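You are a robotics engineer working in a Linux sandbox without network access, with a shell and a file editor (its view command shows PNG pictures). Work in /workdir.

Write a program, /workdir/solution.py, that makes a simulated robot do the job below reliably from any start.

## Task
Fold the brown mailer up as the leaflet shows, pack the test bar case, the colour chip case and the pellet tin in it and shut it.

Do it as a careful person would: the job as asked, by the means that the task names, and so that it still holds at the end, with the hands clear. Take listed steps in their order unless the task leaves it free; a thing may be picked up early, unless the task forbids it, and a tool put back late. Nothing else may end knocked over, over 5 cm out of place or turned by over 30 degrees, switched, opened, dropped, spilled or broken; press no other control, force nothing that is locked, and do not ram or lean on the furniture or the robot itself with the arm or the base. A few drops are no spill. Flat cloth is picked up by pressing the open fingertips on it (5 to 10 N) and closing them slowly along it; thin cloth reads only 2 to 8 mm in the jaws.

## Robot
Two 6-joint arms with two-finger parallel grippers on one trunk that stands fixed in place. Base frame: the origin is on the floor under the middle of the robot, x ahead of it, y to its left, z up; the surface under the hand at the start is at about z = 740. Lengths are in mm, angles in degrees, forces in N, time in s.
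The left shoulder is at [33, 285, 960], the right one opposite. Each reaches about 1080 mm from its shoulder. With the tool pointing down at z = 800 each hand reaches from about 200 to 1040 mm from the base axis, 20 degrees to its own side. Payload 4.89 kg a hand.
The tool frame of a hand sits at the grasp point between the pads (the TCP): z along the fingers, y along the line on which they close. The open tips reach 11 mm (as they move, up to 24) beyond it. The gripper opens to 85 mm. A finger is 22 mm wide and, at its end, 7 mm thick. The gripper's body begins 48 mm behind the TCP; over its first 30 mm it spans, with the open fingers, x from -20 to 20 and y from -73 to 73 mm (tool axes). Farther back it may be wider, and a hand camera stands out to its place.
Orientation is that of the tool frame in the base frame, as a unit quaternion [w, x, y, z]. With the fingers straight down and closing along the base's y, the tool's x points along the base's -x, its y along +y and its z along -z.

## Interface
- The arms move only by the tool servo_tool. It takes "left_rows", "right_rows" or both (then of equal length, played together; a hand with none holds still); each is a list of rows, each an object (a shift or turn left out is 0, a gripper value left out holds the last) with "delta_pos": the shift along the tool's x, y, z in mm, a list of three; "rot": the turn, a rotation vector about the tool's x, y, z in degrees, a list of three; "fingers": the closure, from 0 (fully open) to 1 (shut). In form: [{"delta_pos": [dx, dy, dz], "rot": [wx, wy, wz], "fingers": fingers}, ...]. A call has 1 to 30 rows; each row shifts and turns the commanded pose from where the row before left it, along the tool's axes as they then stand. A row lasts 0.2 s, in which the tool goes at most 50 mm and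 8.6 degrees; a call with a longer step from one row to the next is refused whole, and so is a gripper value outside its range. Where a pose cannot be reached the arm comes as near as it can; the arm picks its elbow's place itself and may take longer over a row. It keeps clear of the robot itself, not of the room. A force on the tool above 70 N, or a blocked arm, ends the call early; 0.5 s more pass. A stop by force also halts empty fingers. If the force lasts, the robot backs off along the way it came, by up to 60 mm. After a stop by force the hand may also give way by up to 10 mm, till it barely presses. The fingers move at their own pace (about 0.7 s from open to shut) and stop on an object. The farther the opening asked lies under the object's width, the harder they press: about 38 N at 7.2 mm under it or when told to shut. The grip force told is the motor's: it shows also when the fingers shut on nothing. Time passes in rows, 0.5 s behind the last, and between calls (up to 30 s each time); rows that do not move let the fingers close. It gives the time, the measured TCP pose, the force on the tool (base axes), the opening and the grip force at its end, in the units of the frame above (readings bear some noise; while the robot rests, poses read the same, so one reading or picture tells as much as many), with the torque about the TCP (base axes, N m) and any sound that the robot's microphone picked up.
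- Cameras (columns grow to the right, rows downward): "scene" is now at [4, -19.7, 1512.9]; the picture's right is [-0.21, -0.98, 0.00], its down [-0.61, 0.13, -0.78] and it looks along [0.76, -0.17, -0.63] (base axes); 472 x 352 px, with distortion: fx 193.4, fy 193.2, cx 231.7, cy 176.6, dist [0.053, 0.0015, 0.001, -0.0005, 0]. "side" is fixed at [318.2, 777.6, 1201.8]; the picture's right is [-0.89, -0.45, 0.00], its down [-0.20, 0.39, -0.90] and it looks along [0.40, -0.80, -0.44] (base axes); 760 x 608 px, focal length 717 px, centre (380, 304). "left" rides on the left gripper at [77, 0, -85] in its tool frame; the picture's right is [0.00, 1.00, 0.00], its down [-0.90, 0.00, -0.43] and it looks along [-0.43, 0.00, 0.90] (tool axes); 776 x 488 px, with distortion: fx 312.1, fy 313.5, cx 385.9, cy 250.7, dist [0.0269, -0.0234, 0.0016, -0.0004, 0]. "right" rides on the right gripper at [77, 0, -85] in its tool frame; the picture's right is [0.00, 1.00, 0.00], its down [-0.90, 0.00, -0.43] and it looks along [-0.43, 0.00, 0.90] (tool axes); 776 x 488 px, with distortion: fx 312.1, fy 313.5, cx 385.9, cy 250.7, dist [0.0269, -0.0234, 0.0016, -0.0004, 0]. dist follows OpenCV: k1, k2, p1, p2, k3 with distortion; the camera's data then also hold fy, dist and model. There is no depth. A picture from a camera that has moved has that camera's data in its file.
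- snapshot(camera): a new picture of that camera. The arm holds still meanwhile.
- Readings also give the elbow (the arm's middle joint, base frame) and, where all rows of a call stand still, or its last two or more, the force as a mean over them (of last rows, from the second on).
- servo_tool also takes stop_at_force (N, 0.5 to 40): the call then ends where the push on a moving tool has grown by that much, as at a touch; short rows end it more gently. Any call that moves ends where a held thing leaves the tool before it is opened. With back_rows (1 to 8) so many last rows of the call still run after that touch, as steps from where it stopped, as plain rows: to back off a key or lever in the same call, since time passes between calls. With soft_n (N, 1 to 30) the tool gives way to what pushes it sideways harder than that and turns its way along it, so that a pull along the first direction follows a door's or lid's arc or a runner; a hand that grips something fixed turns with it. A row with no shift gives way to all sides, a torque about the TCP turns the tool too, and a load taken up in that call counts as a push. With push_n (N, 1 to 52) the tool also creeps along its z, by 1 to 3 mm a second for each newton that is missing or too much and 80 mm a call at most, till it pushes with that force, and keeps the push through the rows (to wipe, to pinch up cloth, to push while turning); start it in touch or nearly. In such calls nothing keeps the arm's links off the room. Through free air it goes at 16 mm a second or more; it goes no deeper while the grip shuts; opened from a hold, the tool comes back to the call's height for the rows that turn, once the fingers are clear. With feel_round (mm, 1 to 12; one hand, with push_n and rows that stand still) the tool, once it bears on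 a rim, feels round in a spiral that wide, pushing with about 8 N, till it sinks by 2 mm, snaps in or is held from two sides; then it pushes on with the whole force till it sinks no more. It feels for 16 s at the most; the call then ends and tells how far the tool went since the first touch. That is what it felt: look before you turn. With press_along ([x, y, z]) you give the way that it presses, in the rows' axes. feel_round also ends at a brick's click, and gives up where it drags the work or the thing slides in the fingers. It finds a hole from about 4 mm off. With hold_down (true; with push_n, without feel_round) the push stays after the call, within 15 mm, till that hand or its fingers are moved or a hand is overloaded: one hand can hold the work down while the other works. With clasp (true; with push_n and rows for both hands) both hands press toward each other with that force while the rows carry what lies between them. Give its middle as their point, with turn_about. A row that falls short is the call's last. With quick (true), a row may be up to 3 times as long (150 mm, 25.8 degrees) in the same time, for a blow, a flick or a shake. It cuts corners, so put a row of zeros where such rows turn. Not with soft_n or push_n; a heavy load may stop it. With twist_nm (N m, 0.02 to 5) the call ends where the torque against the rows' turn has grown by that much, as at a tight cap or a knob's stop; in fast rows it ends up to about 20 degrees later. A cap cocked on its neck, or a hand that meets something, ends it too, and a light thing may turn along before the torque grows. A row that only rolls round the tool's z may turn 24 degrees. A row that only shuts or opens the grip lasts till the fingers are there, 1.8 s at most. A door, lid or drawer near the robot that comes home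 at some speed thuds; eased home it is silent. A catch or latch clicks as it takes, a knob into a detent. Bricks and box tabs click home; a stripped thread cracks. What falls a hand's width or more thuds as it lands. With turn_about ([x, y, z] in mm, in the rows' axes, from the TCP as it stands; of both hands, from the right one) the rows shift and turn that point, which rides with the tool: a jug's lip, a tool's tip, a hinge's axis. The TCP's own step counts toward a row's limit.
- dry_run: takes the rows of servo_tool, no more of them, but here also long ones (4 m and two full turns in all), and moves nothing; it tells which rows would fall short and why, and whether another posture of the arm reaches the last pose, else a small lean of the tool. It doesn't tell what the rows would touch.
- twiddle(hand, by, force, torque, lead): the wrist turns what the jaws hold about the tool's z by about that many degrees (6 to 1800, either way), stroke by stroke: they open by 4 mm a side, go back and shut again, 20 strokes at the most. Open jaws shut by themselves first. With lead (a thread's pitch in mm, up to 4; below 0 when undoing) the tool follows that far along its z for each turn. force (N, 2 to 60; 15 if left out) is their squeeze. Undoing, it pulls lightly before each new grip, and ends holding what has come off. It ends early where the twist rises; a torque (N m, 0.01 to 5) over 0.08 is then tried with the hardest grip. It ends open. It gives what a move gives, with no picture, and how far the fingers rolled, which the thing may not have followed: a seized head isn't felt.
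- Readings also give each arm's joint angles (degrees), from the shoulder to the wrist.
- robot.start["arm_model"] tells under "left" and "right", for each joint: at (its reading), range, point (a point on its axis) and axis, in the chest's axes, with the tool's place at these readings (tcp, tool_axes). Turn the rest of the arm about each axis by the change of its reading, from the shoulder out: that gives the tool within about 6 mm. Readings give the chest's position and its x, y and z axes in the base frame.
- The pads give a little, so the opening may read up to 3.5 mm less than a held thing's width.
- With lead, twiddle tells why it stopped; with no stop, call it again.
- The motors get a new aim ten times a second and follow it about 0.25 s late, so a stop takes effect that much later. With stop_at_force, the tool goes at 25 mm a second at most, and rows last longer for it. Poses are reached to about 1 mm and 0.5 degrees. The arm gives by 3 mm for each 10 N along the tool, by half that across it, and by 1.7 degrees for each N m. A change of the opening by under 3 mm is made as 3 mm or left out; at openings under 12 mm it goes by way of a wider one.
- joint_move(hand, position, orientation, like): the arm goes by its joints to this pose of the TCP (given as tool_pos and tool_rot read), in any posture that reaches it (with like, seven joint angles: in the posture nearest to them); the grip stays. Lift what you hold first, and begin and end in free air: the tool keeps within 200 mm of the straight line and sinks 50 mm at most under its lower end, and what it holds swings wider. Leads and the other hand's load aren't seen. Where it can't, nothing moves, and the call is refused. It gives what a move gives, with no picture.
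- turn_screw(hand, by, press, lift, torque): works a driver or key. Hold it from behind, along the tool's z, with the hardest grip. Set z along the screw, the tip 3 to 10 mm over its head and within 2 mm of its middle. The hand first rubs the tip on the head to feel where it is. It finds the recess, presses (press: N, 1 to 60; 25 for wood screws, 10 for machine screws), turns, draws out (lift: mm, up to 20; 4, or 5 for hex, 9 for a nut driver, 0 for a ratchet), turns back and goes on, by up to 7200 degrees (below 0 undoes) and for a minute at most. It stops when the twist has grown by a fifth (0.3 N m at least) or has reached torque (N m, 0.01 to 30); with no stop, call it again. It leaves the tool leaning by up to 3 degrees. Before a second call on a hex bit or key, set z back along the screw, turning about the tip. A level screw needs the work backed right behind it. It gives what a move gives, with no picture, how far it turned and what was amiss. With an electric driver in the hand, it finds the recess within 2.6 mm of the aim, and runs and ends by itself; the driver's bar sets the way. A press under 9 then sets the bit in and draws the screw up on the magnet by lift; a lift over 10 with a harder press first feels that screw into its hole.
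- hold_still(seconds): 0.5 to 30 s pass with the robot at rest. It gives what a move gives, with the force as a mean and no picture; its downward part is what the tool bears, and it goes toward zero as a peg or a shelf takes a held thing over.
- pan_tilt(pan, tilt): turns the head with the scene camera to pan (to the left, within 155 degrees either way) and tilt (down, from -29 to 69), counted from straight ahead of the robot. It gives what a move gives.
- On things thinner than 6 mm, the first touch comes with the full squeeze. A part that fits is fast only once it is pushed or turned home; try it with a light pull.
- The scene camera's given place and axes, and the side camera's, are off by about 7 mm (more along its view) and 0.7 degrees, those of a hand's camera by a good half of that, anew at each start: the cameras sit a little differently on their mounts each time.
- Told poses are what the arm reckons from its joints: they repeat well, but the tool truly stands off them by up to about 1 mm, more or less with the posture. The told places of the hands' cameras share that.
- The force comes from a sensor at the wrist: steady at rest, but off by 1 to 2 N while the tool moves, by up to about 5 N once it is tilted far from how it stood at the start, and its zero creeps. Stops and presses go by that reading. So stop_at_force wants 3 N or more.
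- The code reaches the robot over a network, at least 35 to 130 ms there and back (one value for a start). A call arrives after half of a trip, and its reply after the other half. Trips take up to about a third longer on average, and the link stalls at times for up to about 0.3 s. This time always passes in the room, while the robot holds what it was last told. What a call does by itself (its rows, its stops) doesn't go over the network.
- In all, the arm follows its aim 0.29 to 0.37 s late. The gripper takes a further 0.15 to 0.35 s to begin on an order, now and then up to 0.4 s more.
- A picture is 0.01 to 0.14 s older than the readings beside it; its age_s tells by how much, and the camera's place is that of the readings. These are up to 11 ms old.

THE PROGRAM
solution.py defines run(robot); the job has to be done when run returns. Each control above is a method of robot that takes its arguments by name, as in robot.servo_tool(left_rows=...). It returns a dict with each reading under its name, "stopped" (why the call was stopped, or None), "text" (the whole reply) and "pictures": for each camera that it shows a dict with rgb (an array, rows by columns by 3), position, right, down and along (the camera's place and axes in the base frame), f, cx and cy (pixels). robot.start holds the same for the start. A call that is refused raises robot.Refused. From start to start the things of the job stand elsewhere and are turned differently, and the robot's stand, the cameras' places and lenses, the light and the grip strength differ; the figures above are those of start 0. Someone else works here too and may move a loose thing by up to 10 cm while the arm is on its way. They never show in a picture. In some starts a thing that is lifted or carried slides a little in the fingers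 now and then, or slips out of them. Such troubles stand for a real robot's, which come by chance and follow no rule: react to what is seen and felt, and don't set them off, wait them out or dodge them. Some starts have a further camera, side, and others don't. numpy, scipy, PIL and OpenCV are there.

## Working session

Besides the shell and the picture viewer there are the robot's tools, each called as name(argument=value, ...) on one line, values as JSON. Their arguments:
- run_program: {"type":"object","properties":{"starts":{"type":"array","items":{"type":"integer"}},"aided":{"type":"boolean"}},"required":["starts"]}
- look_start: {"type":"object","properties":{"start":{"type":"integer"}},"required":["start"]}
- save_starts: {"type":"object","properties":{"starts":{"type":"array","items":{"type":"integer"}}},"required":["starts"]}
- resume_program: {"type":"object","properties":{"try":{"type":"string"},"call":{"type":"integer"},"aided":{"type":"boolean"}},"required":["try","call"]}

Start 0 reads:
time: 0.0
left_tool_pos: [526.9, 192.3, 1060.9]
left_tool_rot: [0.0, 0.0, 1.0, 0.0]
left_ft_force: [0.0, 0.0, 0.0]
left_moment: [0.0, 0.0, 0.0]
left_opening: 85.1
left_gripper_force: 0.1
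left_joint angles: [11.0, 2.5, 0.0, 99.6, 102.1, 90.0, 11.1]
left_elbow: [77.0, 409.9, 1385.0]
right_tool_pos: [606.3, -355.6, 997.7]
right_tool_rot: [0.0, 0.001, 1.0, 0.0]
right_ft_force: [0.0, 0.0, 0.0]
right_moment: [0.0, 0.0, 0.0]
right_opening: 85.1
right_gripper_force: 0.1
right_joint angles: [-7.3, 9.1, 0.0, 101.8, 110.9, 90.0, -7.3]
right_elbow: [128.1, -422.1, 1380.2]
chest position: [-0.3, -0.0, 959.9]
chest axes: [[1.0, -0.0002, 0.0], [0.0002, 1.0, 0.0], [0.0, 0.0, 1.0]]
head pan, tilt: [-12.3, 38.8]
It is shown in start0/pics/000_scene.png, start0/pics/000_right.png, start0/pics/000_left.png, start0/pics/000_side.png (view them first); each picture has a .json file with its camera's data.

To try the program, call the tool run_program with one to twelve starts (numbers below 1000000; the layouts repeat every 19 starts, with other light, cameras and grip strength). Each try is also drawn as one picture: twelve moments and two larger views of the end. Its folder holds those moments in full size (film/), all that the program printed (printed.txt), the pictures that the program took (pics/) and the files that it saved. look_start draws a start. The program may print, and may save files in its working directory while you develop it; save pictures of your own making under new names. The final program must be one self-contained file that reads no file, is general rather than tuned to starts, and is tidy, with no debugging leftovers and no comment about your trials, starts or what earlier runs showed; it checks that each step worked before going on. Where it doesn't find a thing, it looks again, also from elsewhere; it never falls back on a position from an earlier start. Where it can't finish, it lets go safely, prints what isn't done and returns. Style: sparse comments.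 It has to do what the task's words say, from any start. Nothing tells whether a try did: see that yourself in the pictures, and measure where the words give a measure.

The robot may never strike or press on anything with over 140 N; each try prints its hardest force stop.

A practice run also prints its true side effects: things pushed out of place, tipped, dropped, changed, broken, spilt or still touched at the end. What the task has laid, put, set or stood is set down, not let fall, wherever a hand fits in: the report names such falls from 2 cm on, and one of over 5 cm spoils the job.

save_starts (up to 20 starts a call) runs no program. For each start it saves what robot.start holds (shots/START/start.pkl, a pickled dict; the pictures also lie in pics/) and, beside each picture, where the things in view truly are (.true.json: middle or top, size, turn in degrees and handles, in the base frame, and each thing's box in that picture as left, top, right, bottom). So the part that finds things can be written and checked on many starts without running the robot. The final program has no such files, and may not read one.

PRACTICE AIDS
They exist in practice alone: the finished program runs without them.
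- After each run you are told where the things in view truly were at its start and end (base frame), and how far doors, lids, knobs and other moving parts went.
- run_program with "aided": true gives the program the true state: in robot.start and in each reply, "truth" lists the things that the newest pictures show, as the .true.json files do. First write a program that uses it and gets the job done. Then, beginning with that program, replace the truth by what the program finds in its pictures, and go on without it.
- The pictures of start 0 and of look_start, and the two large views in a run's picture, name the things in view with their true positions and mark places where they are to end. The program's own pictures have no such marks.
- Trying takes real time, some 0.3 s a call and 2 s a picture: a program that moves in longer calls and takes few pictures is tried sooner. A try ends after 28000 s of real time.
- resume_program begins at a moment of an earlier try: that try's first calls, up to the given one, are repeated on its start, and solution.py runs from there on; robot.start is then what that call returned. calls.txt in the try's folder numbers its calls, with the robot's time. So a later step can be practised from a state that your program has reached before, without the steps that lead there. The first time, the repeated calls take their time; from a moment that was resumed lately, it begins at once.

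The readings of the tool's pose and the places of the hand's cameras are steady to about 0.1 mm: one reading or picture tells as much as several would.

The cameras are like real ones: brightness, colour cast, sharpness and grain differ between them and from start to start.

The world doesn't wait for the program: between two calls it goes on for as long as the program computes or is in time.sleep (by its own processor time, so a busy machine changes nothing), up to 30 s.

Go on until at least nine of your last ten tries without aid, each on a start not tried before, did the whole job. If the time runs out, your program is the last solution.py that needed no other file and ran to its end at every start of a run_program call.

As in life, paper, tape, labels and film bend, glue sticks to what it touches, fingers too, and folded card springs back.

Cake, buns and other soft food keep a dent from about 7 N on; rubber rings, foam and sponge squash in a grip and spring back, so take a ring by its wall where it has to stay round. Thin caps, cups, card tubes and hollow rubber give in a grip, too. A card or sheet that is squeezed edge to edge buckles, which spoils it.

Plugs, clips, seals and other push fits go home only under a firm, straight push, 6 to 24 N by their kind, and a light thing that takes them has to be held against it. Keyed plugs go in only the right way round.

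```bash
cd /workdir; ls -laR . | head -50; nproc; free -g; python3 -c "import numpy, scipy, cv2, PIL; print(numpy.__version__, scipy.__version__, cv2.__version__, PIL.__version__)"; python3 --version
```

```text
.:
total 16
drwxr-xr-x  4 agent agent 4096 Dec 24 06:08 .
drwxr-xr-x 22 root  root  4096 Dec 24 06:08 ..
drwxr-xr-x  2 agent agent 4096 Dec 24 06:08 pics
drwxr-xr-x  3 agent agent 4096 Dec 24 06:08 start0

./pics:
total 8
drwxr-xr-x 2 agent agent 4096 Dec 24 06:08 .
drwxr-xr-x 4 agent agent 4096 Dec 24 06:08 ..

./start0:
total 12
drwxr-xr-x 3 agent agent 4096 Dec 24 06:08 .
drwxr-xr-x 4 agent agent 4096 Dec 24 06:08 ..
drwxr-xr-x 2 agent agent 4096 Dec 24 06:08 pics

./start0/pics:
total 1936
drwxr-xr-x 2 agent agent   4096 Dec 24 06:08 .
drwxr-xr-x 3 agent agent   4096 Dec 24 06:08 ..
-rw-r--r-- 1 agent agent    271 Jan  1  1970 000_left.json
-rw-r--r-- 1 agent agent 557678 Jan  1  1970 000_left.png
-rw-r--r-- 1 agent agent    274 Jan  1  1970 000_right.json
-rw-r--r-- 1 agent agent 475176 Jan  1  1970 000_right.png
-rw-r--r-- 1 agent agent    271 Jan  1  1970 000_scene.json
-rw-r--r-- 1 agent agent 231371 Jan  1  1970 000_scene.png
-rw-r--r-- 1 agent agent    196 Jan  1  1970 000_side.json
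-rw-r--r-- 1 agent agent 680627 Jan  1  1970 000_side.png
2
               total        used        free      shared  buff/cache   available
Mem:               3           0           3           0           0           3
Swap:              0           0           0
2.3.5 1.16.1 4.12.0 12.3.0
Python 3.13.15
```

View /workdir/start0/pics/000_scene.png

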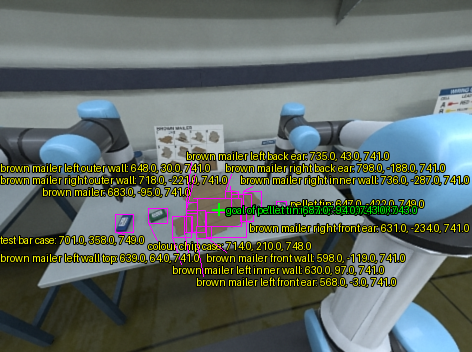

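View /workdir/start0/pics/000_right.png

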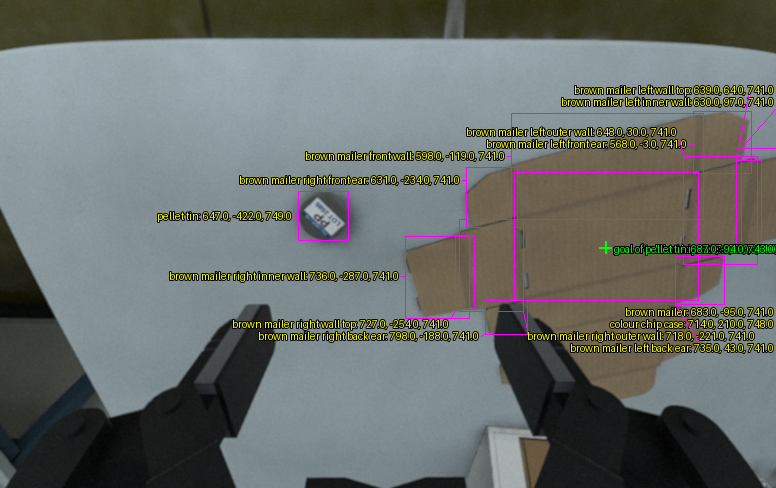

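View /workdir/start0/pics/000_left.png

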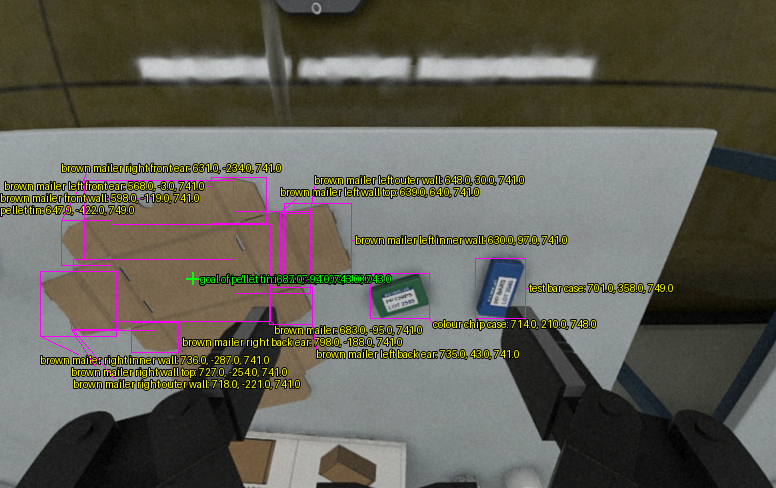

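View /workdir/start0/pics/000_side.png

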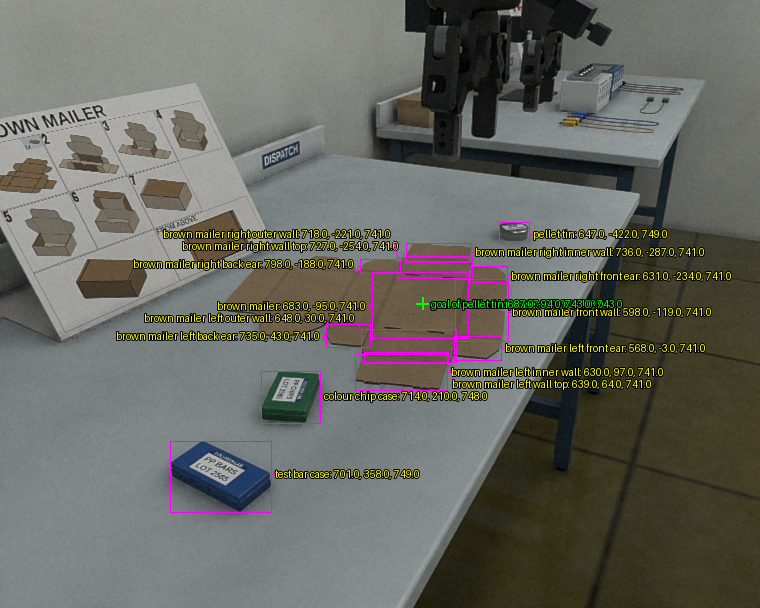

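save_starts(starts=[0,1,2,3,4,5,6,7,8,9,10,11,12,13,14,15,16,17,18])

```text
shots/0: start.pkl, pics/000_scene.true.json, pics/000_right.true.json, pics/000_left.true.json, pics/000_side.true.json
shots/1: start.pkl, pics/000_scene.true.json, pics/000_right.true.json, pics/000_left.true.json, pics/000_side.true.json
shots/2: start.pkl, pics/000_scene.true.json, pics/000_right.true.json, pics/000_left.true.json, pics/000_side.true.json
shots/3: start.pkl, pics/000_scene.true.json, pics/000_right.true.json, pics/000_left.true.json, pics/000_side.true.json
shots/4: start.pkl, pics/000_scene.true.json, pics/000_right.true.json, pics/000_left.true.json, pics/000_side.true.json
shots/5: start.pkl, pics/000_scene.true.json, pics/000_right.true.json, pics/000_left.true.json, pics/000_side.true.json
shots/6: start.pkl, pics/000_scene.true.json, pics/000_right.true.json, pics/000_left.true.json, pics/000_side.true.json
shots/7: start.pkl, pics/000_scene.true.json, pics/000_right.true.json, pics/000_left.true.json, pics/000_side.true.json
shots/8: start.pkl, pics/000_scene.true.json, pics/000_right.true.json, pics/000_left.true.json, pics/000_side.true.json
shots/9: start.pkl, pics/000_scene.true.json, pics/000_right.true.json, pics/000_left.true.json, pics/000_side.true.json
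shots/10: start.pkl, pics/000_scene.true.json, pics/000_right.true.json, pics/000_left.true.json, pics/000_side.true.json
shots/11: start.pkl, pics/000_scene.true.json, pics/000_right.true.json, pics/000_left.true.json, pics/000_side.true.json
shots/12: start.pkl, pics/000_scene.true.json, pics/000_right.true.json, pics/000_left.true.json, pics/000_side.true.json
shots/13: start.pkl, pics/000_scene.true.json, pics/000_right.true.json, pics/000_left.true.json, pics/000_side.true.json
shots/14: start.pkl, pics/000_scene.true.json, pics/000_right.true.json, pics/000_left.true.json, pics/000_side.true.json
shots/15: start.pkl, pics/000_scene.true.json, pics/000_right.true.json, pics/000_left.true.json, pics/000_side.true.json
shots/16: start.pkl, pics/000_scene.true.json, pics/000_right.true.json, pics/000_left.true.json, pics/000_side.true.json
shots/17: start.pkl, pics/000_scene.true.json, pics/000_right.true.json, pics/000_left.true.json, pics/000_side.true.json
shots/18: start.pkl, pics/000_scene.true.json, pics/000_right.true.json, pics/000_left.true.json, pics/000_side.true.json
```

```bash
cd /workdir; cat start0/pics/*.json; echo; ls -R shots | head -40
```

```text
{"position": [450.8, 193.1, 1146.0], "right": [0.0003, 1.0, 0.001], "down": [0.9022, -0.0007, 0.4313], "along": [0.4313, 0.0008, -0.9022], "f": 312.1, "cx": 385.9, "cy": 250.7, "fy": 313.5, "dist": [0.0269, -0.0234, 0.0016, -0.0004, 0], "model": "radial", "age_s": 0.024}{"position": [529.2, -355.1, 1082.5], "right": [0.0012, 1.0, 0.0003], "down": [0.9026, -0.0012, 0.4305], "along": [0.4305, -0.0003, -0.9026], "f": 312.1, "cx": 385.9, "cy": 250.7, "fy": 313.5, "dist": [0.0269, -0.0234, 0.0016, -0.0004, 0], "model": "radial", "age_s": 0.053}{"position": [4.0, -19.7, 1512.9], "right": [-0.2138, -0.9769, 0.0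], "down": [-0.6126, 0.1341, -0.7789], "along": [0.7609, -0.1666, -0.6271], "f": 193.4, "cx": 231.7, "cy": 176.6, "fy": 193.2, "dist": [0.053, 0.0015, 0.001, -0.0005, 0], "model": "radial", "age_s": 0.031}{"position": [318.2, 777.6, 1201.8], "right": [-0.8937, -0.4486, 0.0], "down": [-0.1963, 0.391, -0.8992], "along": [0.4034, -0.8037, -0.4375], "f": 716.7, "cx": 380.0, "cy": 304.0, "age_s": 0.066}
shots:
0
1
10
11
12
13
14
15
16
17
18
2
3
4
5
6
7
8
9

shots/0:
pics
start.pkl

shots/0/pics:
000_left.json
000_left.png
000_left.true.json
000_right.json
000_right.png
000_right.true.json
000_scene.json
000_scene.png
000_scene.true.json
000_side.json
000_side.png
000_side.true.json

shots/1:
```

```bash
cd /workdir; python3 - <<'E'
import pickle, json
s=pickle.load(open('shots/0/start.pkl','rb'))
for k,v in s.items():
    if k=='pictures':
        for c,p in v.items():
            print(c,{a:(b.shape if hasattr(b,'shape') and a=='rgb' else b) for a,b in p.items()})
    else: print(k,':',v)
print(open('shots/0/pics/000_side.true.json').read())
E
```

```text
stopped : None
text : time: 0.0
left_tool_pos: [526.9, 192.3, 1060.9]
left_tool_rot: [0.0, 0.0, 1.0, 0.0]
left_ft_force: [0.0, 0.0, 0.0]
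left_moment: [0.0, 0.0, 0.0]
left_opening: 85.1
left_gripper_force: 0.1
left_joint angles: [11.0, 2.5, 0.0, 99.6, 102.1, 90.0, 11.1]
left_elbow: [77.0, 409.9, 1385.0]
right_tool_pos: [606.3, -355.6, 997.7]
right_tool_rot: [0.0, 0.001, 1.0, 0.0]
right_ft_force: [0.0, 0.0, 0.0]
right_moment: [0.0, 0.0, 0.0]
right_opening: 85.1
right_gripper_force: 0.1
right_joint angles: [-7.3, 9.1, 0.0, 101.8, 110.9, 90.0, -7.3]
right_elbow: [128.1, -422.1, 1380.2]
chest position: [-0.3, -0.0, 959.9]
chest axes: [[1.0, -0.0002, 0.0], [0.0002, 1.0, 0.0], [0.0, 0.0, 1.0]]
head pan, tilt: [-12.3, 38.8]
time : 0.0
left_tool_pos : [526.9, 192.3, 1060.9]
left_tool_rot : [0.0, 0.0, 1.0, 0.0]
left_ft_force : [0.0, 0.0, 0.0]
left_moment : [0.0, 0.0, 0.0]
left_opening : 85.1
left_gripper_force : 0.1
left_joint angles : [11.0, 2.5, 0.0, 99.6, 102.1, 90.0, 11.1]
left_elbow : [77.0, 409.9, 1385.0]
right_tool_pos : [606.3, -355.6, 997.7]
right_tool_rot : [0.0, 0.001, 1.0, 0.0]
right_ft_force : [0.0, 0.0, 0.0]
right_moment : [0.0, 0.0, 0.0]
right_opening : 85.1
right_gripper_force : 0.1
right_joint angles : [-7.3, 9.1, 0.0, 101.8, 110.9, 90.0, -7.3]
right_elbow : [128.1, -422.1, 1380.2]
chest position : [-0.3, -0.0, 959.9]
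chest axes : [[1.0, -0.0002, 0.0], [0.0002, 1.0, 0.0], [0.0, 0.0, 1.0]]
head pan, tilt : [-12.3, 38.8]
scene {'position': array([   4. ,  -19.7, 1512.9]), 'right': array([-0.2138, -0.9769,  0.    ]), 'down': array([-0.6126,  0.1341, -0.7789]), 'along': array([ 0.7609, -0.1666, -0.6271]), 'f': 193.4, 'cx': 231.7, 'cy': 176.6, 'fy': 193.2, 'dist': array([ 0.053 ,  0.0015,  0.001 , -0.0005,  0.    ]), 'model': 'radial', 'age_s': 0.031, 'rgb': (352, 472, 3)}
right {'position': array([ 529.2, -355.1, 1082.5]), 'right': array([1.2e-03, 1.0e+00, 3.0e-04]), 'down': array([ 0.9026, -0.0012,  0.4305]), 'along': array([ 4.305e-01, -3.000e-04, -9.026e-01]), 'f': 312.1, 'cx': 385.9, 'cy': 250.7, 'fy': 313.5, 'dist': array([ 0.0269, -0.0234,  0.0016, -0.0004,  0.    ]), 'model': 'radial', 'age_s': 0.053, 'rgb': (488, 776, 3)}
left {'position': array([ 450.8,  193.1, 1146. ]), 'right': array([3.e-04, 1.e+00, 1.e-03]), 'down': array([ 9.022e-01, -7.000e-04,  4.313e-01]), 'along': array([ 4.313e-01,  8.000e-04, -9.022e-01]), 'f': 312.1, 'cx': 385.9, 'cy': 250.7, 'fy': 313.5, 'dist': array([ 0.0269, -0.0234,  0.0016, -0.0004,  0.    ]), 'model': 'radial', 'age_s': 0.024, 'rgb': (488, 776, 3)}
side {'position': array([ 318.2,  777.6, 1201.8]), 'right': array([-0.8937, -0.4486,  0.    ]), 'down': array([-0.1963,  0.391 , -0.8992]), 'along': array([ 0.4034, -0.8037, -0.4375]), 'f': 716.7, 'cx': 380.0, 'cy': 304.0, 'age_s': 0.066, 'rgb': (608, 760, 3)}
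arm_model : {'left': {'at': [11.05, 2.48, 0.0, 99.56, 102.06, 90.0, 11.06], 'range': [[-170.0, 170.0], [-95.0, 112.0], [0.0, 0.0], [2.0, 164.0], [-66.0, 273.0], [-170.0, 170.0], [-175.0, 175.0]], 'point': [[60.0, 420.0, 0.0], [33.6, 284.6, 0.0], [33.6, 284.6, 0.0], [76.7, 409.6, 424.6], [453.0, 336.1, 342.8], [428.7, 211.5, 342.8], [526.9, 192.3, 242.8]], 'axis': [[0.0, 0.0, -1.0], [0.1917, 0.9815, 0.0], [0.0, 0.0, 0.0], [0.1917, 0.9815, 0.0], [-0.1917, -0.9815, 0.0], [0.9815, -0.1917, 0.0003], [-0.0003, 0.0001, 1.0]], 'slides': [False, False, False, False, False, False, False], 'tcp': [526.9, 192.3, 100.8], 'tool_axes': [[-1.0, -0.0003, -0.0003], [-0.0003, 1.0, -0.0001], [0.0003, -0.0001, -1.0]]}, 'right': {'at': [-7.33, 9.15, 0.0, 101.75, 110.88, 90.03, -7.28], 'range': [[-170.0, 170.0], [-95.0, 112.0], [0.0, 0.0], [2.0, 164.0], [-66.0, 273.0], [-170.0, 170.0], [-175.0, 175.0]], 'point': [[60.0, -420.0, 0.0], [77.6, -283.1, 0.0], [77.6, -283.1, 0.0], [127.9, -421.7, 419.6], [491.1, -468.4, 279.8], [507.3, -342.4, 279.8], [606.5, -355.2, 179.7]], 'axis': [[0.0, 0.0, 1.0], [0.1276, 0.9918, 0.0], [0.0, 0.0, 0.0], [0.1276, 0.9918, 0.0], [-0.1276, -0.9918, 0.0], [-0.9918, 0.1276, 0.0004], [-0.0004, -0.0004, -1.0]], 'slides': [False, False, False, False, False, False, False], 'tcp': [606.4, -355.3, 37.7], 'tool_axes': [[-1.0, 0.001, 0.0004], [0.001, 1.0, -0.0004], [-0.0004, -0.0004, -1.0]]}}
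{"time_s": 0.0, "things": [{"name": "brown mailer", "centre": [683.0, -95.0, 741.0], "size": [196.0, 113.0, 3.0], "yaw": -75.0, "tilt": 0, "foot_top_z": [740.0, 743.0], "box": [372, 272, 468, 338]}, {"name": "test bar case", "centre": [701.0, 358.0, 749.0], "size": [92.0, 44.0, 18.0], "yaw": 173.0, "tilt": 0, "foot_top_z": [740.0, 758.0], "box": [170, 441, 271, 512]}, {"name": "brown mailer inside", "top": [687.0, -94.0, 743.0], "size": [152.0, 86.0], "yaw": -75.0}, {"name": "colour chip case", "centre": [714.0, 210.0, 748.0], "size": [78.0, 50.0, 17.0], "yaw": 110.0, "tilt": 0, "foot_top_z": [740.0, 757.0], "box": [261, 371, 320, 423]}, {"name": "pellet tin", "centre": [647.0, -422.0, 749.0], "size": [52.0, 52.0, 18.0], "yaw": -138.0, "tilt": 0, "foot_top_z": [740.0, 758.0], "box": [499, 222, 529, 241]}, {"name": "brown mailer right front ear", "centre": [631.0, -234.0, 741.0], "handles": [[640.0, -252.0, 741.0]], "moves": "turns", "axis": [-0.96, -0.27, 0.0], "pivot": [623.0, -210.0, 741.0], "now": -0.0, "shut_open": [90.0, 0.0], "box": [469, 266, 507, 282]}, {"name": "brown mailer right inner wall", "centre": [736.0, -287.0, 741.0], "handles": [[742.0, -310.0, 741.0]], "moves": "turns", "axis": [-0.96, -0.27, 0.0], "pivot": [728.0, -257.0, 741.0], "now": 0.0, "shut_open": [90.0, 0.0], "box": [406, 243, 471, 261]}, {"name": "brown mailer right wall top", "centre": [727.0, -254.0, 741.0], "moves": "turns", "axis": [-0.96, -0.27, 0.0], "pivot": [726.0, -251.0, 741.0], "now": 0.0, "shut_open": [90.0, 0.0], "box": [405, 256, 469, 262]}, {"name": "brown mailer right outer wall", "centre": [718.0, -221.0, 741.0], "moves": "turns", "axis": [-0.96, -0.27, 0.0], "pivot": [709.0, -190.0, 741.0], "now": -0.0, "shut_open": [90.0, 0.0], "box": [397, 257, 472, 278]}, {"name": "brown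 mailer front wall", "centre": [598.0, -119.0, 741.0], "moves": "turns", "axis": [-0.27, 0.96, 0.0], "pivot": [629.0, -110.0, 741.0], "now": 0.0, "shut_open": [90.0, 0.0], "box": [455, 279, 508, 341]}, {"name": "brown mailer left inner wall", "centre": [630.0, 97.0, 741.0], "handles": [[624.0, 119.0, 741.0]], "moves": "turns", "axis": [0.96, 0.27, 0.0], "pivot": [638.0, 67.0, 741.0], "now": 0.0, "shut_open": [90.0, 0.0], "box": [355, 354, 447, 390]}, {"name": "brown mailer right back ear", "centre": [798.0, -188.0, 741.0], "handles": [[800.0, -208.0, 741.0]], "moves": "turns", "axis": [-0.96, -0.27, 0.0], "pivot": [794.0, -163.0, 741.0], "now": 0.0, "shut_open": [90.0, 0.0], "box": [360, 259, 400, 273]}, {"name": "brown mailer left wall top", "centre": [639.0, 64.0, 741.0], "moves": "turns", "axis": [0.96, 0.27, 0.0], "pivot": [640.0, 60.0, 741.0], "now": 0.0, "shut_open": [90.0, 0.0], "box": [364, 352, 448, 363]}, {"name": "brown mailer left front ear", "centre": [568.0, -3.0, 741.0], "handles": [[566.0, 17.0, 741.0]], "moves": "turns", "axis": [0.96, 0.27, 0.0], "pivot": [572.0, -27.0, 741.0], "now": -0.0, "shut_open": [90.0, 0.0], "box": [454, 336, 501, 360]}, {"name": "brown mailer left outer wall", "centre": [648.0, 30.0, 741.0], "moves": "turns", "axis": [0.96, 0.27, 0.0], "pivot": [657.0, -1.0, 741.0], "now": -0.0, "shut_open": [90.0, 0.0], "box": [361, 329, 456, 362]}, {"name": "brown mailer left back ear", "centre": [735.0, 43.0, 741.0], "handles": [[726.0, 61.0, 741.0]], "moves": "turns", "axis": [0.96, 0.27, 0.0], "pivot": [743.0, 20.0, 741.0], "now": 0.0, "shut_open": [90.0, 0.0], "box": [326, 324, 370, 347]}]}
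```

View /workdir/shots/0/pics/000_side.png

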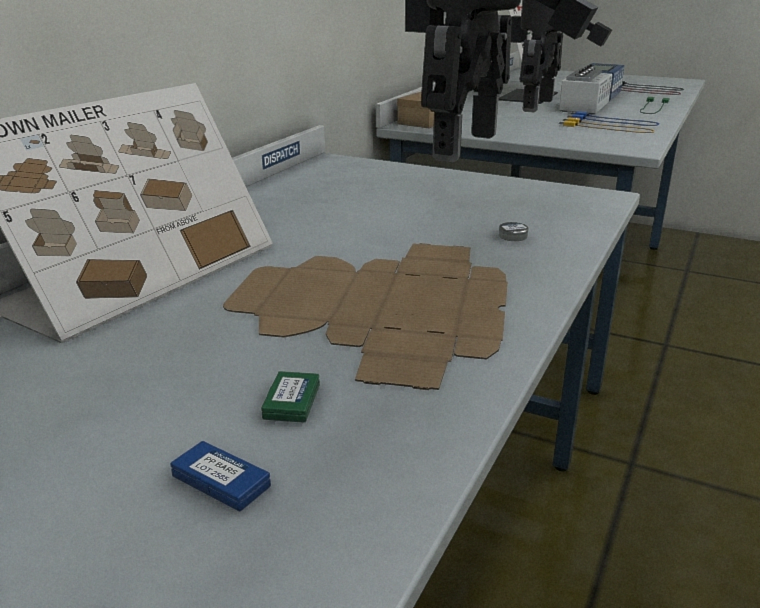

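```bash
cd /workdir; python3 - <<'E'
import pickle, json, glob
import numpy as np
from PIL import Image
for i in range(19):
    s=pickle.load(open(f'shots/{i}/start.pkl','rb'))
    th={}
    for f in glob.glob(f'shots/{i}/pics/*.true.json'):
        for t in json.load(open(f))['things']: th[t['name']]=t
    print(i, list(s['pictures']), s['left_tool_pos'], s['right_tool_pos'], s['chest position'], s['head pan, tilt'])
    for n,t in th.items():
        if 'moves' in t: continue
        print('    ',n,t.get('centre',t.get('top')),t['size'],t['yaw'])
    print('    ',[n.replace('brown mailer ','') for n,t in th.items() if 'moves' in t])
E
```

```text
0 ['scene', 'right', 'left', 'side'] [526.9, 192.3, 1060.9] [606.3, -355.6, 997.7] [-0.3, -0.0, 959.9] [-12.3, 38.8]
     brown mailer [683.0, -95.0, 741.0] [196.0, 113.0, 3.0] -75.0
     test bar case [701.0, 358.0, 749.0] [92.0, 44.0, 18.0] 173.0
     brown mailer inside [687.0, -94.0, 743.0] [152.0, 86.0] -75.0
     colour chip case [714.0, 210.0, 748.0] [78.0, 50.0, 17.0] 110.0
     pellet tin [647.0, -422.0, 749.0] [52.0, 52.0, 18.0] -138.0
     ['right front ear', 'right inner wall', 'right wall top', 'right outer wall', 'front wall', 'left inner wall', 'right back ear', 'left wall top', 'left front ear', 'left outer wall', 'left back ear']
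1 ['scene', 'right', 'left', 'side'] [684.8, 390.9, 1009.7] [621.9, -264.8, 1041.7] [0.0, -0.0, 960.1] [9.3, 39.8]
     brown mailer [780.0, 50.0, 742.0] [196.0, 113.0, 3.0] 138.0
     test bar case [644.0, 333.0, 749.0] [92.0, 44.0, 18.0] -128.0
     brown mailer inside [777.0, 47.0, 743.0] [152.0, 86.0] 138.0
     colour chip case [790.0, 301.0, 748.0] [78.0, 50.0, 17.0] -125.0
     pellet tin [684.0, -355.0, 749.0] [52.0, 52.0, 18.0] -7.0
     ['tuck flap', 'right front ear', 'left lid wing', 'right inner wall', 'lid', 'right wall top', 'right outer wall', 'left back ear', 'right lid wing', 'back wall', 'front wall']
2 ['scene', 'right', 'left', 'side'] [682.9, 273.5, 1048.7] [594.4, -358.4, 1023.0] [0.1, 0.1, 960.0] [-2.5, 51.5]
     brown mailer [564.0, -146.0, 741.0] [196.0, 113.0, 3.0] 4.0
     test bar case [517.0, 247.0, 749.0] [92.0, 44.0, 18.0] -177.0
     brown mailer inside [564.0, -142.0, 743.0] [152.0, 86.0] 4.0
     colour chip case [715.0, 259.0, 748.0] [78.0, 50.0, 17.0] 34.0
     pellet tin [632.0, -368.0, 749.0] [52.0, 52.0, 18.0] 91.0
     ['front wall', 'right front ear', 'left front ear', 'right outer wall', 'tuck flap', 'left outer wall', 'right wall top', 'right lid wing', 'left wall top', 'right inner wall', 'back wall']
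3 ['scene', 'right', 'left', 'side'] [526.4, 317.8, 1073.7] [621.8, -294.0, 980.9] [-0.0, -0.0, 960.0] [-0.1, 53.1]
     brown mailer [554.0, -22.0, 741.0] [196.0, 113.0, 3.0] -89.0
     test bar case [461.0, 320.0, 749.0] [92.0, 44.0, 18.0] 12.0
     brown mailer inside [558.0, -22.0, 743.0] [152.0, 86.0] -89.0
     colour chip case [763.0, 309.0, 748.0] [78.0, 50.0, 17.0] -124.0
     pellet tin [725.0, -374.0, 749.0] [52.0, 52.0, 18.0] 35.0
     ['right inner wall', 'right wall top', 'right back ear', 'right outer wall', 'right lid wing', 'right front ear', 'left inner wall', 'back wall', 'left wall top', 'lid', 'front wall']
4 ['scene', 'right', 'left', 'side'] [644.5, 364.4, 1042.3] [542.4, -141.6, 1080.3] [-0.1, -0.1, 960.0] [5.8, 45.5]
     brown mailer [731.0, 6.0, 741.0] [196.0, 113.0, 3.0] -97.0
     test bar case [694.0, 476.0, 749.0] [92.0, 44.0, 18.0] -69.0
     brown mailer inside [735.0, 6.0, 743.0] [152.0, 86.0] -97.0
     colour chip case [861.0, 442.0, 748.0] [78.0, 50.0, 17.0] 20.0
     pellet tin [645.0, -272.0, 749.0] [52.0, 52.0, 18.0] 32.0
     ['right front ear', 'left inner wall', 'left wall top', 'left front ear', 'right wall top', 'right inner wall', 'right outer wall', 'front wall', 'left outer wall', 'right back ear', 'left back ear']
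5 ['scene', 'right', 'left', 'side'] [660.8, 305.8, 1031.8] [523.4, -199.4, 1074.2] [0.1, 0.0, 959.9] [2.9, 44.9]
     brown mailer [726.0, -27.0, 741.0] [196.0, 113.0, 3.0] -84.0
     test bar case [685.0, 302.0, 749.0] [92.0, 44.0, 18.0] 114.0
     brown mailer inside [730.0, -27.0, 743.0] [152.0, 86.0] -84.0
     colour chip case [817.0, 254.0, 748.0] [78.0, 50.0, 17.0] 138.0
     pellet tin [895.0, -385.0, 749.0] [52.0, 52.0, 18.0] -126.0
     ['left inner wall', 'left wall top', 'left outer wall', 'right front ear', 'left front ear', 'left back ear', 'front wall', 'right wall top', 'right outer wall', 'right inner wall', 'left lid wing']
6 ['scene', 'right', 'left', 'side'] [616.8, 419.7, 1012.1] [545.6, -126.2, 1050.4] [-0.1, 0.0, 959.9] [9.2, 44.7]
     brown mailer [704.0, 81.0, 741.0] [196.0, 113.0, 3.0] -105.0
     test bar case [737.0, 376.0, 749.0] [92.0, 44.0, 18.0] 59.0
     brown mailer inside [708.0, 80.0, 743.0] [152.0, 86.0] -105.0
     colour chip case [880.0, 384.0, 748.0] [78.0, 50.0, 17.0] 151.0
     pellet tin [916.0, -157.0, 749.0] [52.0, 52.0, 18.0] 161.0
     ['right inner wall', 'right front ear', 'right wall top', 'left inner wall', 'left front ear', 'right outer wall', 'left wall top', 'left outer wall', 'right back ear', 'front wall', 'left back ear']
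7 ['scene', 'right', 'left', 'side'] [612.3, 424.4, 1018.9] [550.3, -106.9, 1007.5] [0.0, 0.0, 959.9] [16.4, 48.8]
     brown mailer [598.0, 109.0, 741.0] [196.0, 113.0, 3.0] -101.0
     test bar case [501.0, 490.0, 749.0] [92.0, 44.0, 18.0] -125.0
     brown mailer inside [601.0, 108.0, 743.0] [152.0, 86.0] -101.0
     colour chip case [783.0, 301.0, 748.0] [78.0, 50.0, 17.0] 97.0
     pellet tin [708.0, -163.0, 749.0] [52.0, 52.0, 18.0] 6.0
     ['right inner wall', 'right wall top', 'right outer wall', 'right front ear', 'right back ear', 'left inner wall', 'left wall top', 'left outer wall', 'right lid wing', 'left front ear', 'front wall']
8 ['scene', 'right', 'left', 'side'] [677.3, 219.1, 978.6] [665.5, -296.6, 1010.3] [0.1, 0.1, 960.1] [-0.4, 46.9]
     brown mailer [689.0, -80.0, 741.0] [196.0, 113.0, 3.0] -53.0
     test bar case [776.0, 378.0, 749.0] [92.0, 44.0, 18.0] 14.0
     brown mailer inside [692.0, -77.0, 743.0] [152.0, 86.0] -53.0
     colour chip case [688.0, 234.0, 748.0] [78.0, 50.0, 17.0] 148.0
     pellet tin [729.0, -347.0, 749.0] [52.0, 52.0, 18.0] -116.0
     ['left lid wing', 'right front ear', 'left back ear', 'left inner wall', 'left wall top', 'right wall top', 'right outer wall', 'right inner wall', 'left outer wall', 'front wall', 'lid']
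9 ['scene', 'right', 'left', 'side'] [529.3, 184.8, 1065.2] [533.7, -172.3, 1068.3] [-0.0, 0.1, 959.9] [1.9, 49.9]
     brown mailer [630.0, -66.0, 741.0] [196.0, 113.0, 3.0] -125.0
     test bar case [583.0, 387.0, 749.0] [92.0, 44.0, 18.0] 15.0
     brown mailer inside [634.0, -68.0, 743.0] [152.0, 86.0] -125.0
     colour chip case [690.0, 243.0, 748.0] [78.0, 50.0, 17.0] -114.0
     pellet tin [568.0, -334.0, 749.0] [52.0, 52.0, 18.0] -108.0
     ['right outer wall', 'right wall top', 'right inner wall', 'right front ear', 'right back ear', 'left front ear', 'front wall', 'back wall', 'right lid wing', 'left wall top', 'left outer wall']
10 ['scene', 'right', 'left', 'side'] [593.5, 310.7, 1059.5] [523.5, -199.0, 1051.0] [0.1, 0.0, 960.0] [1.4, 54.9]
     brown mailer [499.0, 25.0, 741.0] [196.0, 113.0, 3.0] -99.0
     test bar case [789.0, 173.0, 749.0] [92.0, 44.0, 18.0] 94.0
     brown mailer inside [503.0, 24.0, 743.0] [152.0, 86.0] -99.0
     colour chip case [566.0, 374.0, 748.0] [78.0, 50.0, 17.0] 85.0
     pellet tin [780.0, -221.0, 749.0] [52.0, 52.0, 18.0] 53.0
     ['right inner wall', 'right wall top', 'right back ear', 'right outer wall', 'left inner wall', 'right lid wing', 'left wall top', 'right front ear', 'left outer wall', 'left back ear', 'back wall']
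11 ['scene', 'right', 'left', 'side'] [630.4, 277.1, 1067.9] [606.7, -230.4, 985.9] [0.1, -0.0, 960.2] [-0.5, 47.4]
     brown mailer [700.0, -6.0, 741.0] [196.0, 113.0, 3.0] -33.0
     test bar case [592.0, 323.0, 749.0] [92.0, 44.0, 18.0] -139.0
     brown mailer inside [702.0, -3.0, 743.0] [152.0, 86.0] -33.0
     colour chip case [777.0, 376.0, 748.0] [78.0, 50.0, 17.0] 120.0
     pellet tin [608.0, -422.0, 749.0] [52.0, 52.0, 18.0] -77.0
     ['front wall', 'right front ear', 'left front ear', 'left lid wing', 'right outer wall', 'left back ear', 'right wall top', 'right inner wall', 'left inner wall', 'left outer wall', 'left wall top']
12 ['scene', 'right', 'left', 'side'] [704.3, 240.6, 989.9] [703.3, -358.7, 1016.1] [0.1, 0.1, 960.0] [4.9, 44.5]
     brown mailer [705.0, -36.0, 741.0] [196.0, 113.0, 3.0] -104.0
     test bar case [814.0, 381.0, 749.0] [92.0, 44.0, 18.0] 67.0
     brown mailer inside [709.0, -37.0, 743.0] [152.0, 86.0] -104.0
     colour chip case [954.0, 141.0, 748.0] [78.0, 50.0, 17.0] -139.0
     pellet tin [790.0, -315.0, 749.0] [52.0, 52.0, 18.0] 8.0
     ['left inner wall', 'left wall top', 'left front ear', 'left outer wall', 'right inner wall', 'right wall top', 'left back ear', 'right back ear', 'right outer wall', 'right lid wing', 'front wall']
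13 ['scene', 'right', 'left', 'side'] [542.4, 142.3, 1063.1] [699.8, -354.6, 990.4] [0.0, -0.1, 959.9] [-0.5, 47.9]
     brown mailer [659.0, -92.0, 741.0] [196.0, 113.0, 3.0] -73.0
     test bar case [763.0, 204.0, 749.0] [92.0, 44.0, 18.0] -150.0
     brown mailer inside [663.0, -91.0, 743.0] [152.0, 86.0] -73.0
     colour chip case [602.0, 282.0, 748.0] [78.0, 50.0, 17.0] -134.0
     pellet tin [715.0, -385.0, 749.0] [52.0, 52.0, 18.0] -168.0
     ['right inner wall', 'right wall top', 'right outer wall', 'right front ear', 'right back ear', 'left inner wall', 'left wall top', 'left outer wall', 'left front ear', 'right lid wing', 'front wall']
14 ['scene', 'right', 'left', 'side'] [675.1, 368.2, 1075.1] [627.9, -253.2, 1019.5] [0.0, -0.1, 960.1] [4.8, 38.0]
     brown mailer [706.0, 8.0, 741.0] [196.0, 113.0, 3.0] -116.0
     test bar case [727.0, 291.0, 749.0] [92.0, 44.0, 18.0] -134.0
     brown mailer inside [710.0, 6.0, 743.0] [152.0, 86.0] -116.0
     colour chip case [853.0, 309.0, 748.0] [78.0, 50.0, 17.0] -54.0
     pellet tin [692.0, -309.0, 749.0] [52.0, 52.0, 18.0] -132.0
     ['right inner wall', 'right wall top', 'right outer wall', 'right back ear', 'right front ear', 'right lid wing', 'back wall', 'left front ear', 'left inner wall', 'left wall top', 'lid']
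15 ['scene', 'right', 'left', 'side'] [545.5, 255.1, 1065.8] [570.5, -225.5, 1076.7] [-0.1, 0.0, 960.2] [-2.6, 46.2]
     brown mailer [829.0, -73.0, 741.0] [196.0, 113.0, 3.0] 50.0
     test bar case [802.0, 292.0, 749.0] [92.0, 44.0, 18.0] -46.0
     brown mailer inside [826.0, -70.0, 743.0] [152.0, 86.0] 50.0
     colour chip case [599.0, 282.0, 748.0] [78.0, 50.0, 17.0] 46.0
     pellet tin [780.0, -471.0, 749.0] [52.0, 52.0, 18.0] -166.0
     ['left inner wall', 'left wall top', 'tuck flap', 'left back ear', 'left outer wall', 'left lid wing', 'right lid wing', 'lid', 'left front ear', 'back wall']
16 ['scene', 'right', 'left', 'side'] [597.1, 301.6, 1024.9] [699.5, -317.6, 1045.2] [-0.1, 0.2, 960.0] [-5.3, 47.5]
     brown mailer [746.0, -75.0, 741.0] [196.0, 113.0, 3.0] -80.0
     test bar case [827.0, 257.0, 749.0] [92.0, 44.0, 18.0] 159.0
     brown mailer inside [750.0, -74.0, 743.0] [152.0, 86.0] -80.0
     colour chip case [638.0, 304.0, 748.0] [78.0, 50.0, 17.0] 90.0
     pellet tin [703.0, -449.0, 749.0] [52.0, 52.0, 18.0] -30.0
     ['right inner wall', 'right wall top', 'right front ear', 'right outer wall', 'left inner wall', 'right back ear', 'left wall top', 'front wall', 'left front ear', 'left outer wall', 'right lid wing']
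17 ['scene', 'right', 'left', 'side'] [625.8, 455.7, 1042.9] [559.4, -33.1, 1060.4] [-0.1, 0.3, 959.9] [11.4, 48.0]
     brown mailer [692.0, 96.0, 741.0] [196.0, 113.0, 3.0] -87.0
     test bar case [657.0, 530.0, 749.0] [92.0, 44.0, 18.0] -84.0
     brown mailer inside [696.0, 96.0, 743.0] [152.0, 86.0] -87.0
     colour chip case [756.0, 425.0, 748.0] [78.0, 50.0, 17.0] -138.0
     pellet tin [627.0, -189.0, 749.0] [52.0, 52.0, 18.0] 15.0
     ['right front ear', 'front wall', 'left inner wall', 'right outer wall', 'right wall top', 'right inner wall', 'left wall top', 'left outer wall', 'left front ear', 'right back ear', 'left back ear']
18 ['scene', 'right', 'left', 'side'] [702.1, 395.3, 1011.4] [654.9, -186.1, 1043.5] [-0.1, 0.0, 959.9] [4.6, 47.0]
     brown mailer [767.0, 77.0, 741.0] [196.0, 113.0, 3.0] 133.0
     test bar case [602.0, 360.0, 749.0] [92.0, 44.0, 18.0] 44.0
     brown mailer inside [764.0, 74.0, 743.0] [152.0, 86.0] 133.0
     colour chip case [718.0, 437.0, 748.0] [78.0, 50.0, 17.0] 71.0
     pellet tin [807.0, -281.0, 749.0] [52.0, 52.0, 18.0] 0.0
     ['left lid wing', 'right front ear', 'tuck flap', 'right inner wall', 'lid', 'right wall top', 'left back ear', 'right outer wall', 'back wall', 'right lid wing', 'front wall']
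```

```bash
cd /workdir; mkdir -p tmp; python3 - <<'E'
import pickle, json, glob
import numpy as np
from PIL import Image
W=Image.new('RGB',(472*4,352*5))
for i in range(19):
    W.paste(Image.open(f'shots/{i}/pics/000_scene.png'),((i%4)*472,(i//4)*352))
W.save('tmp/scenes.png')
E
```

```text
(no output)
```

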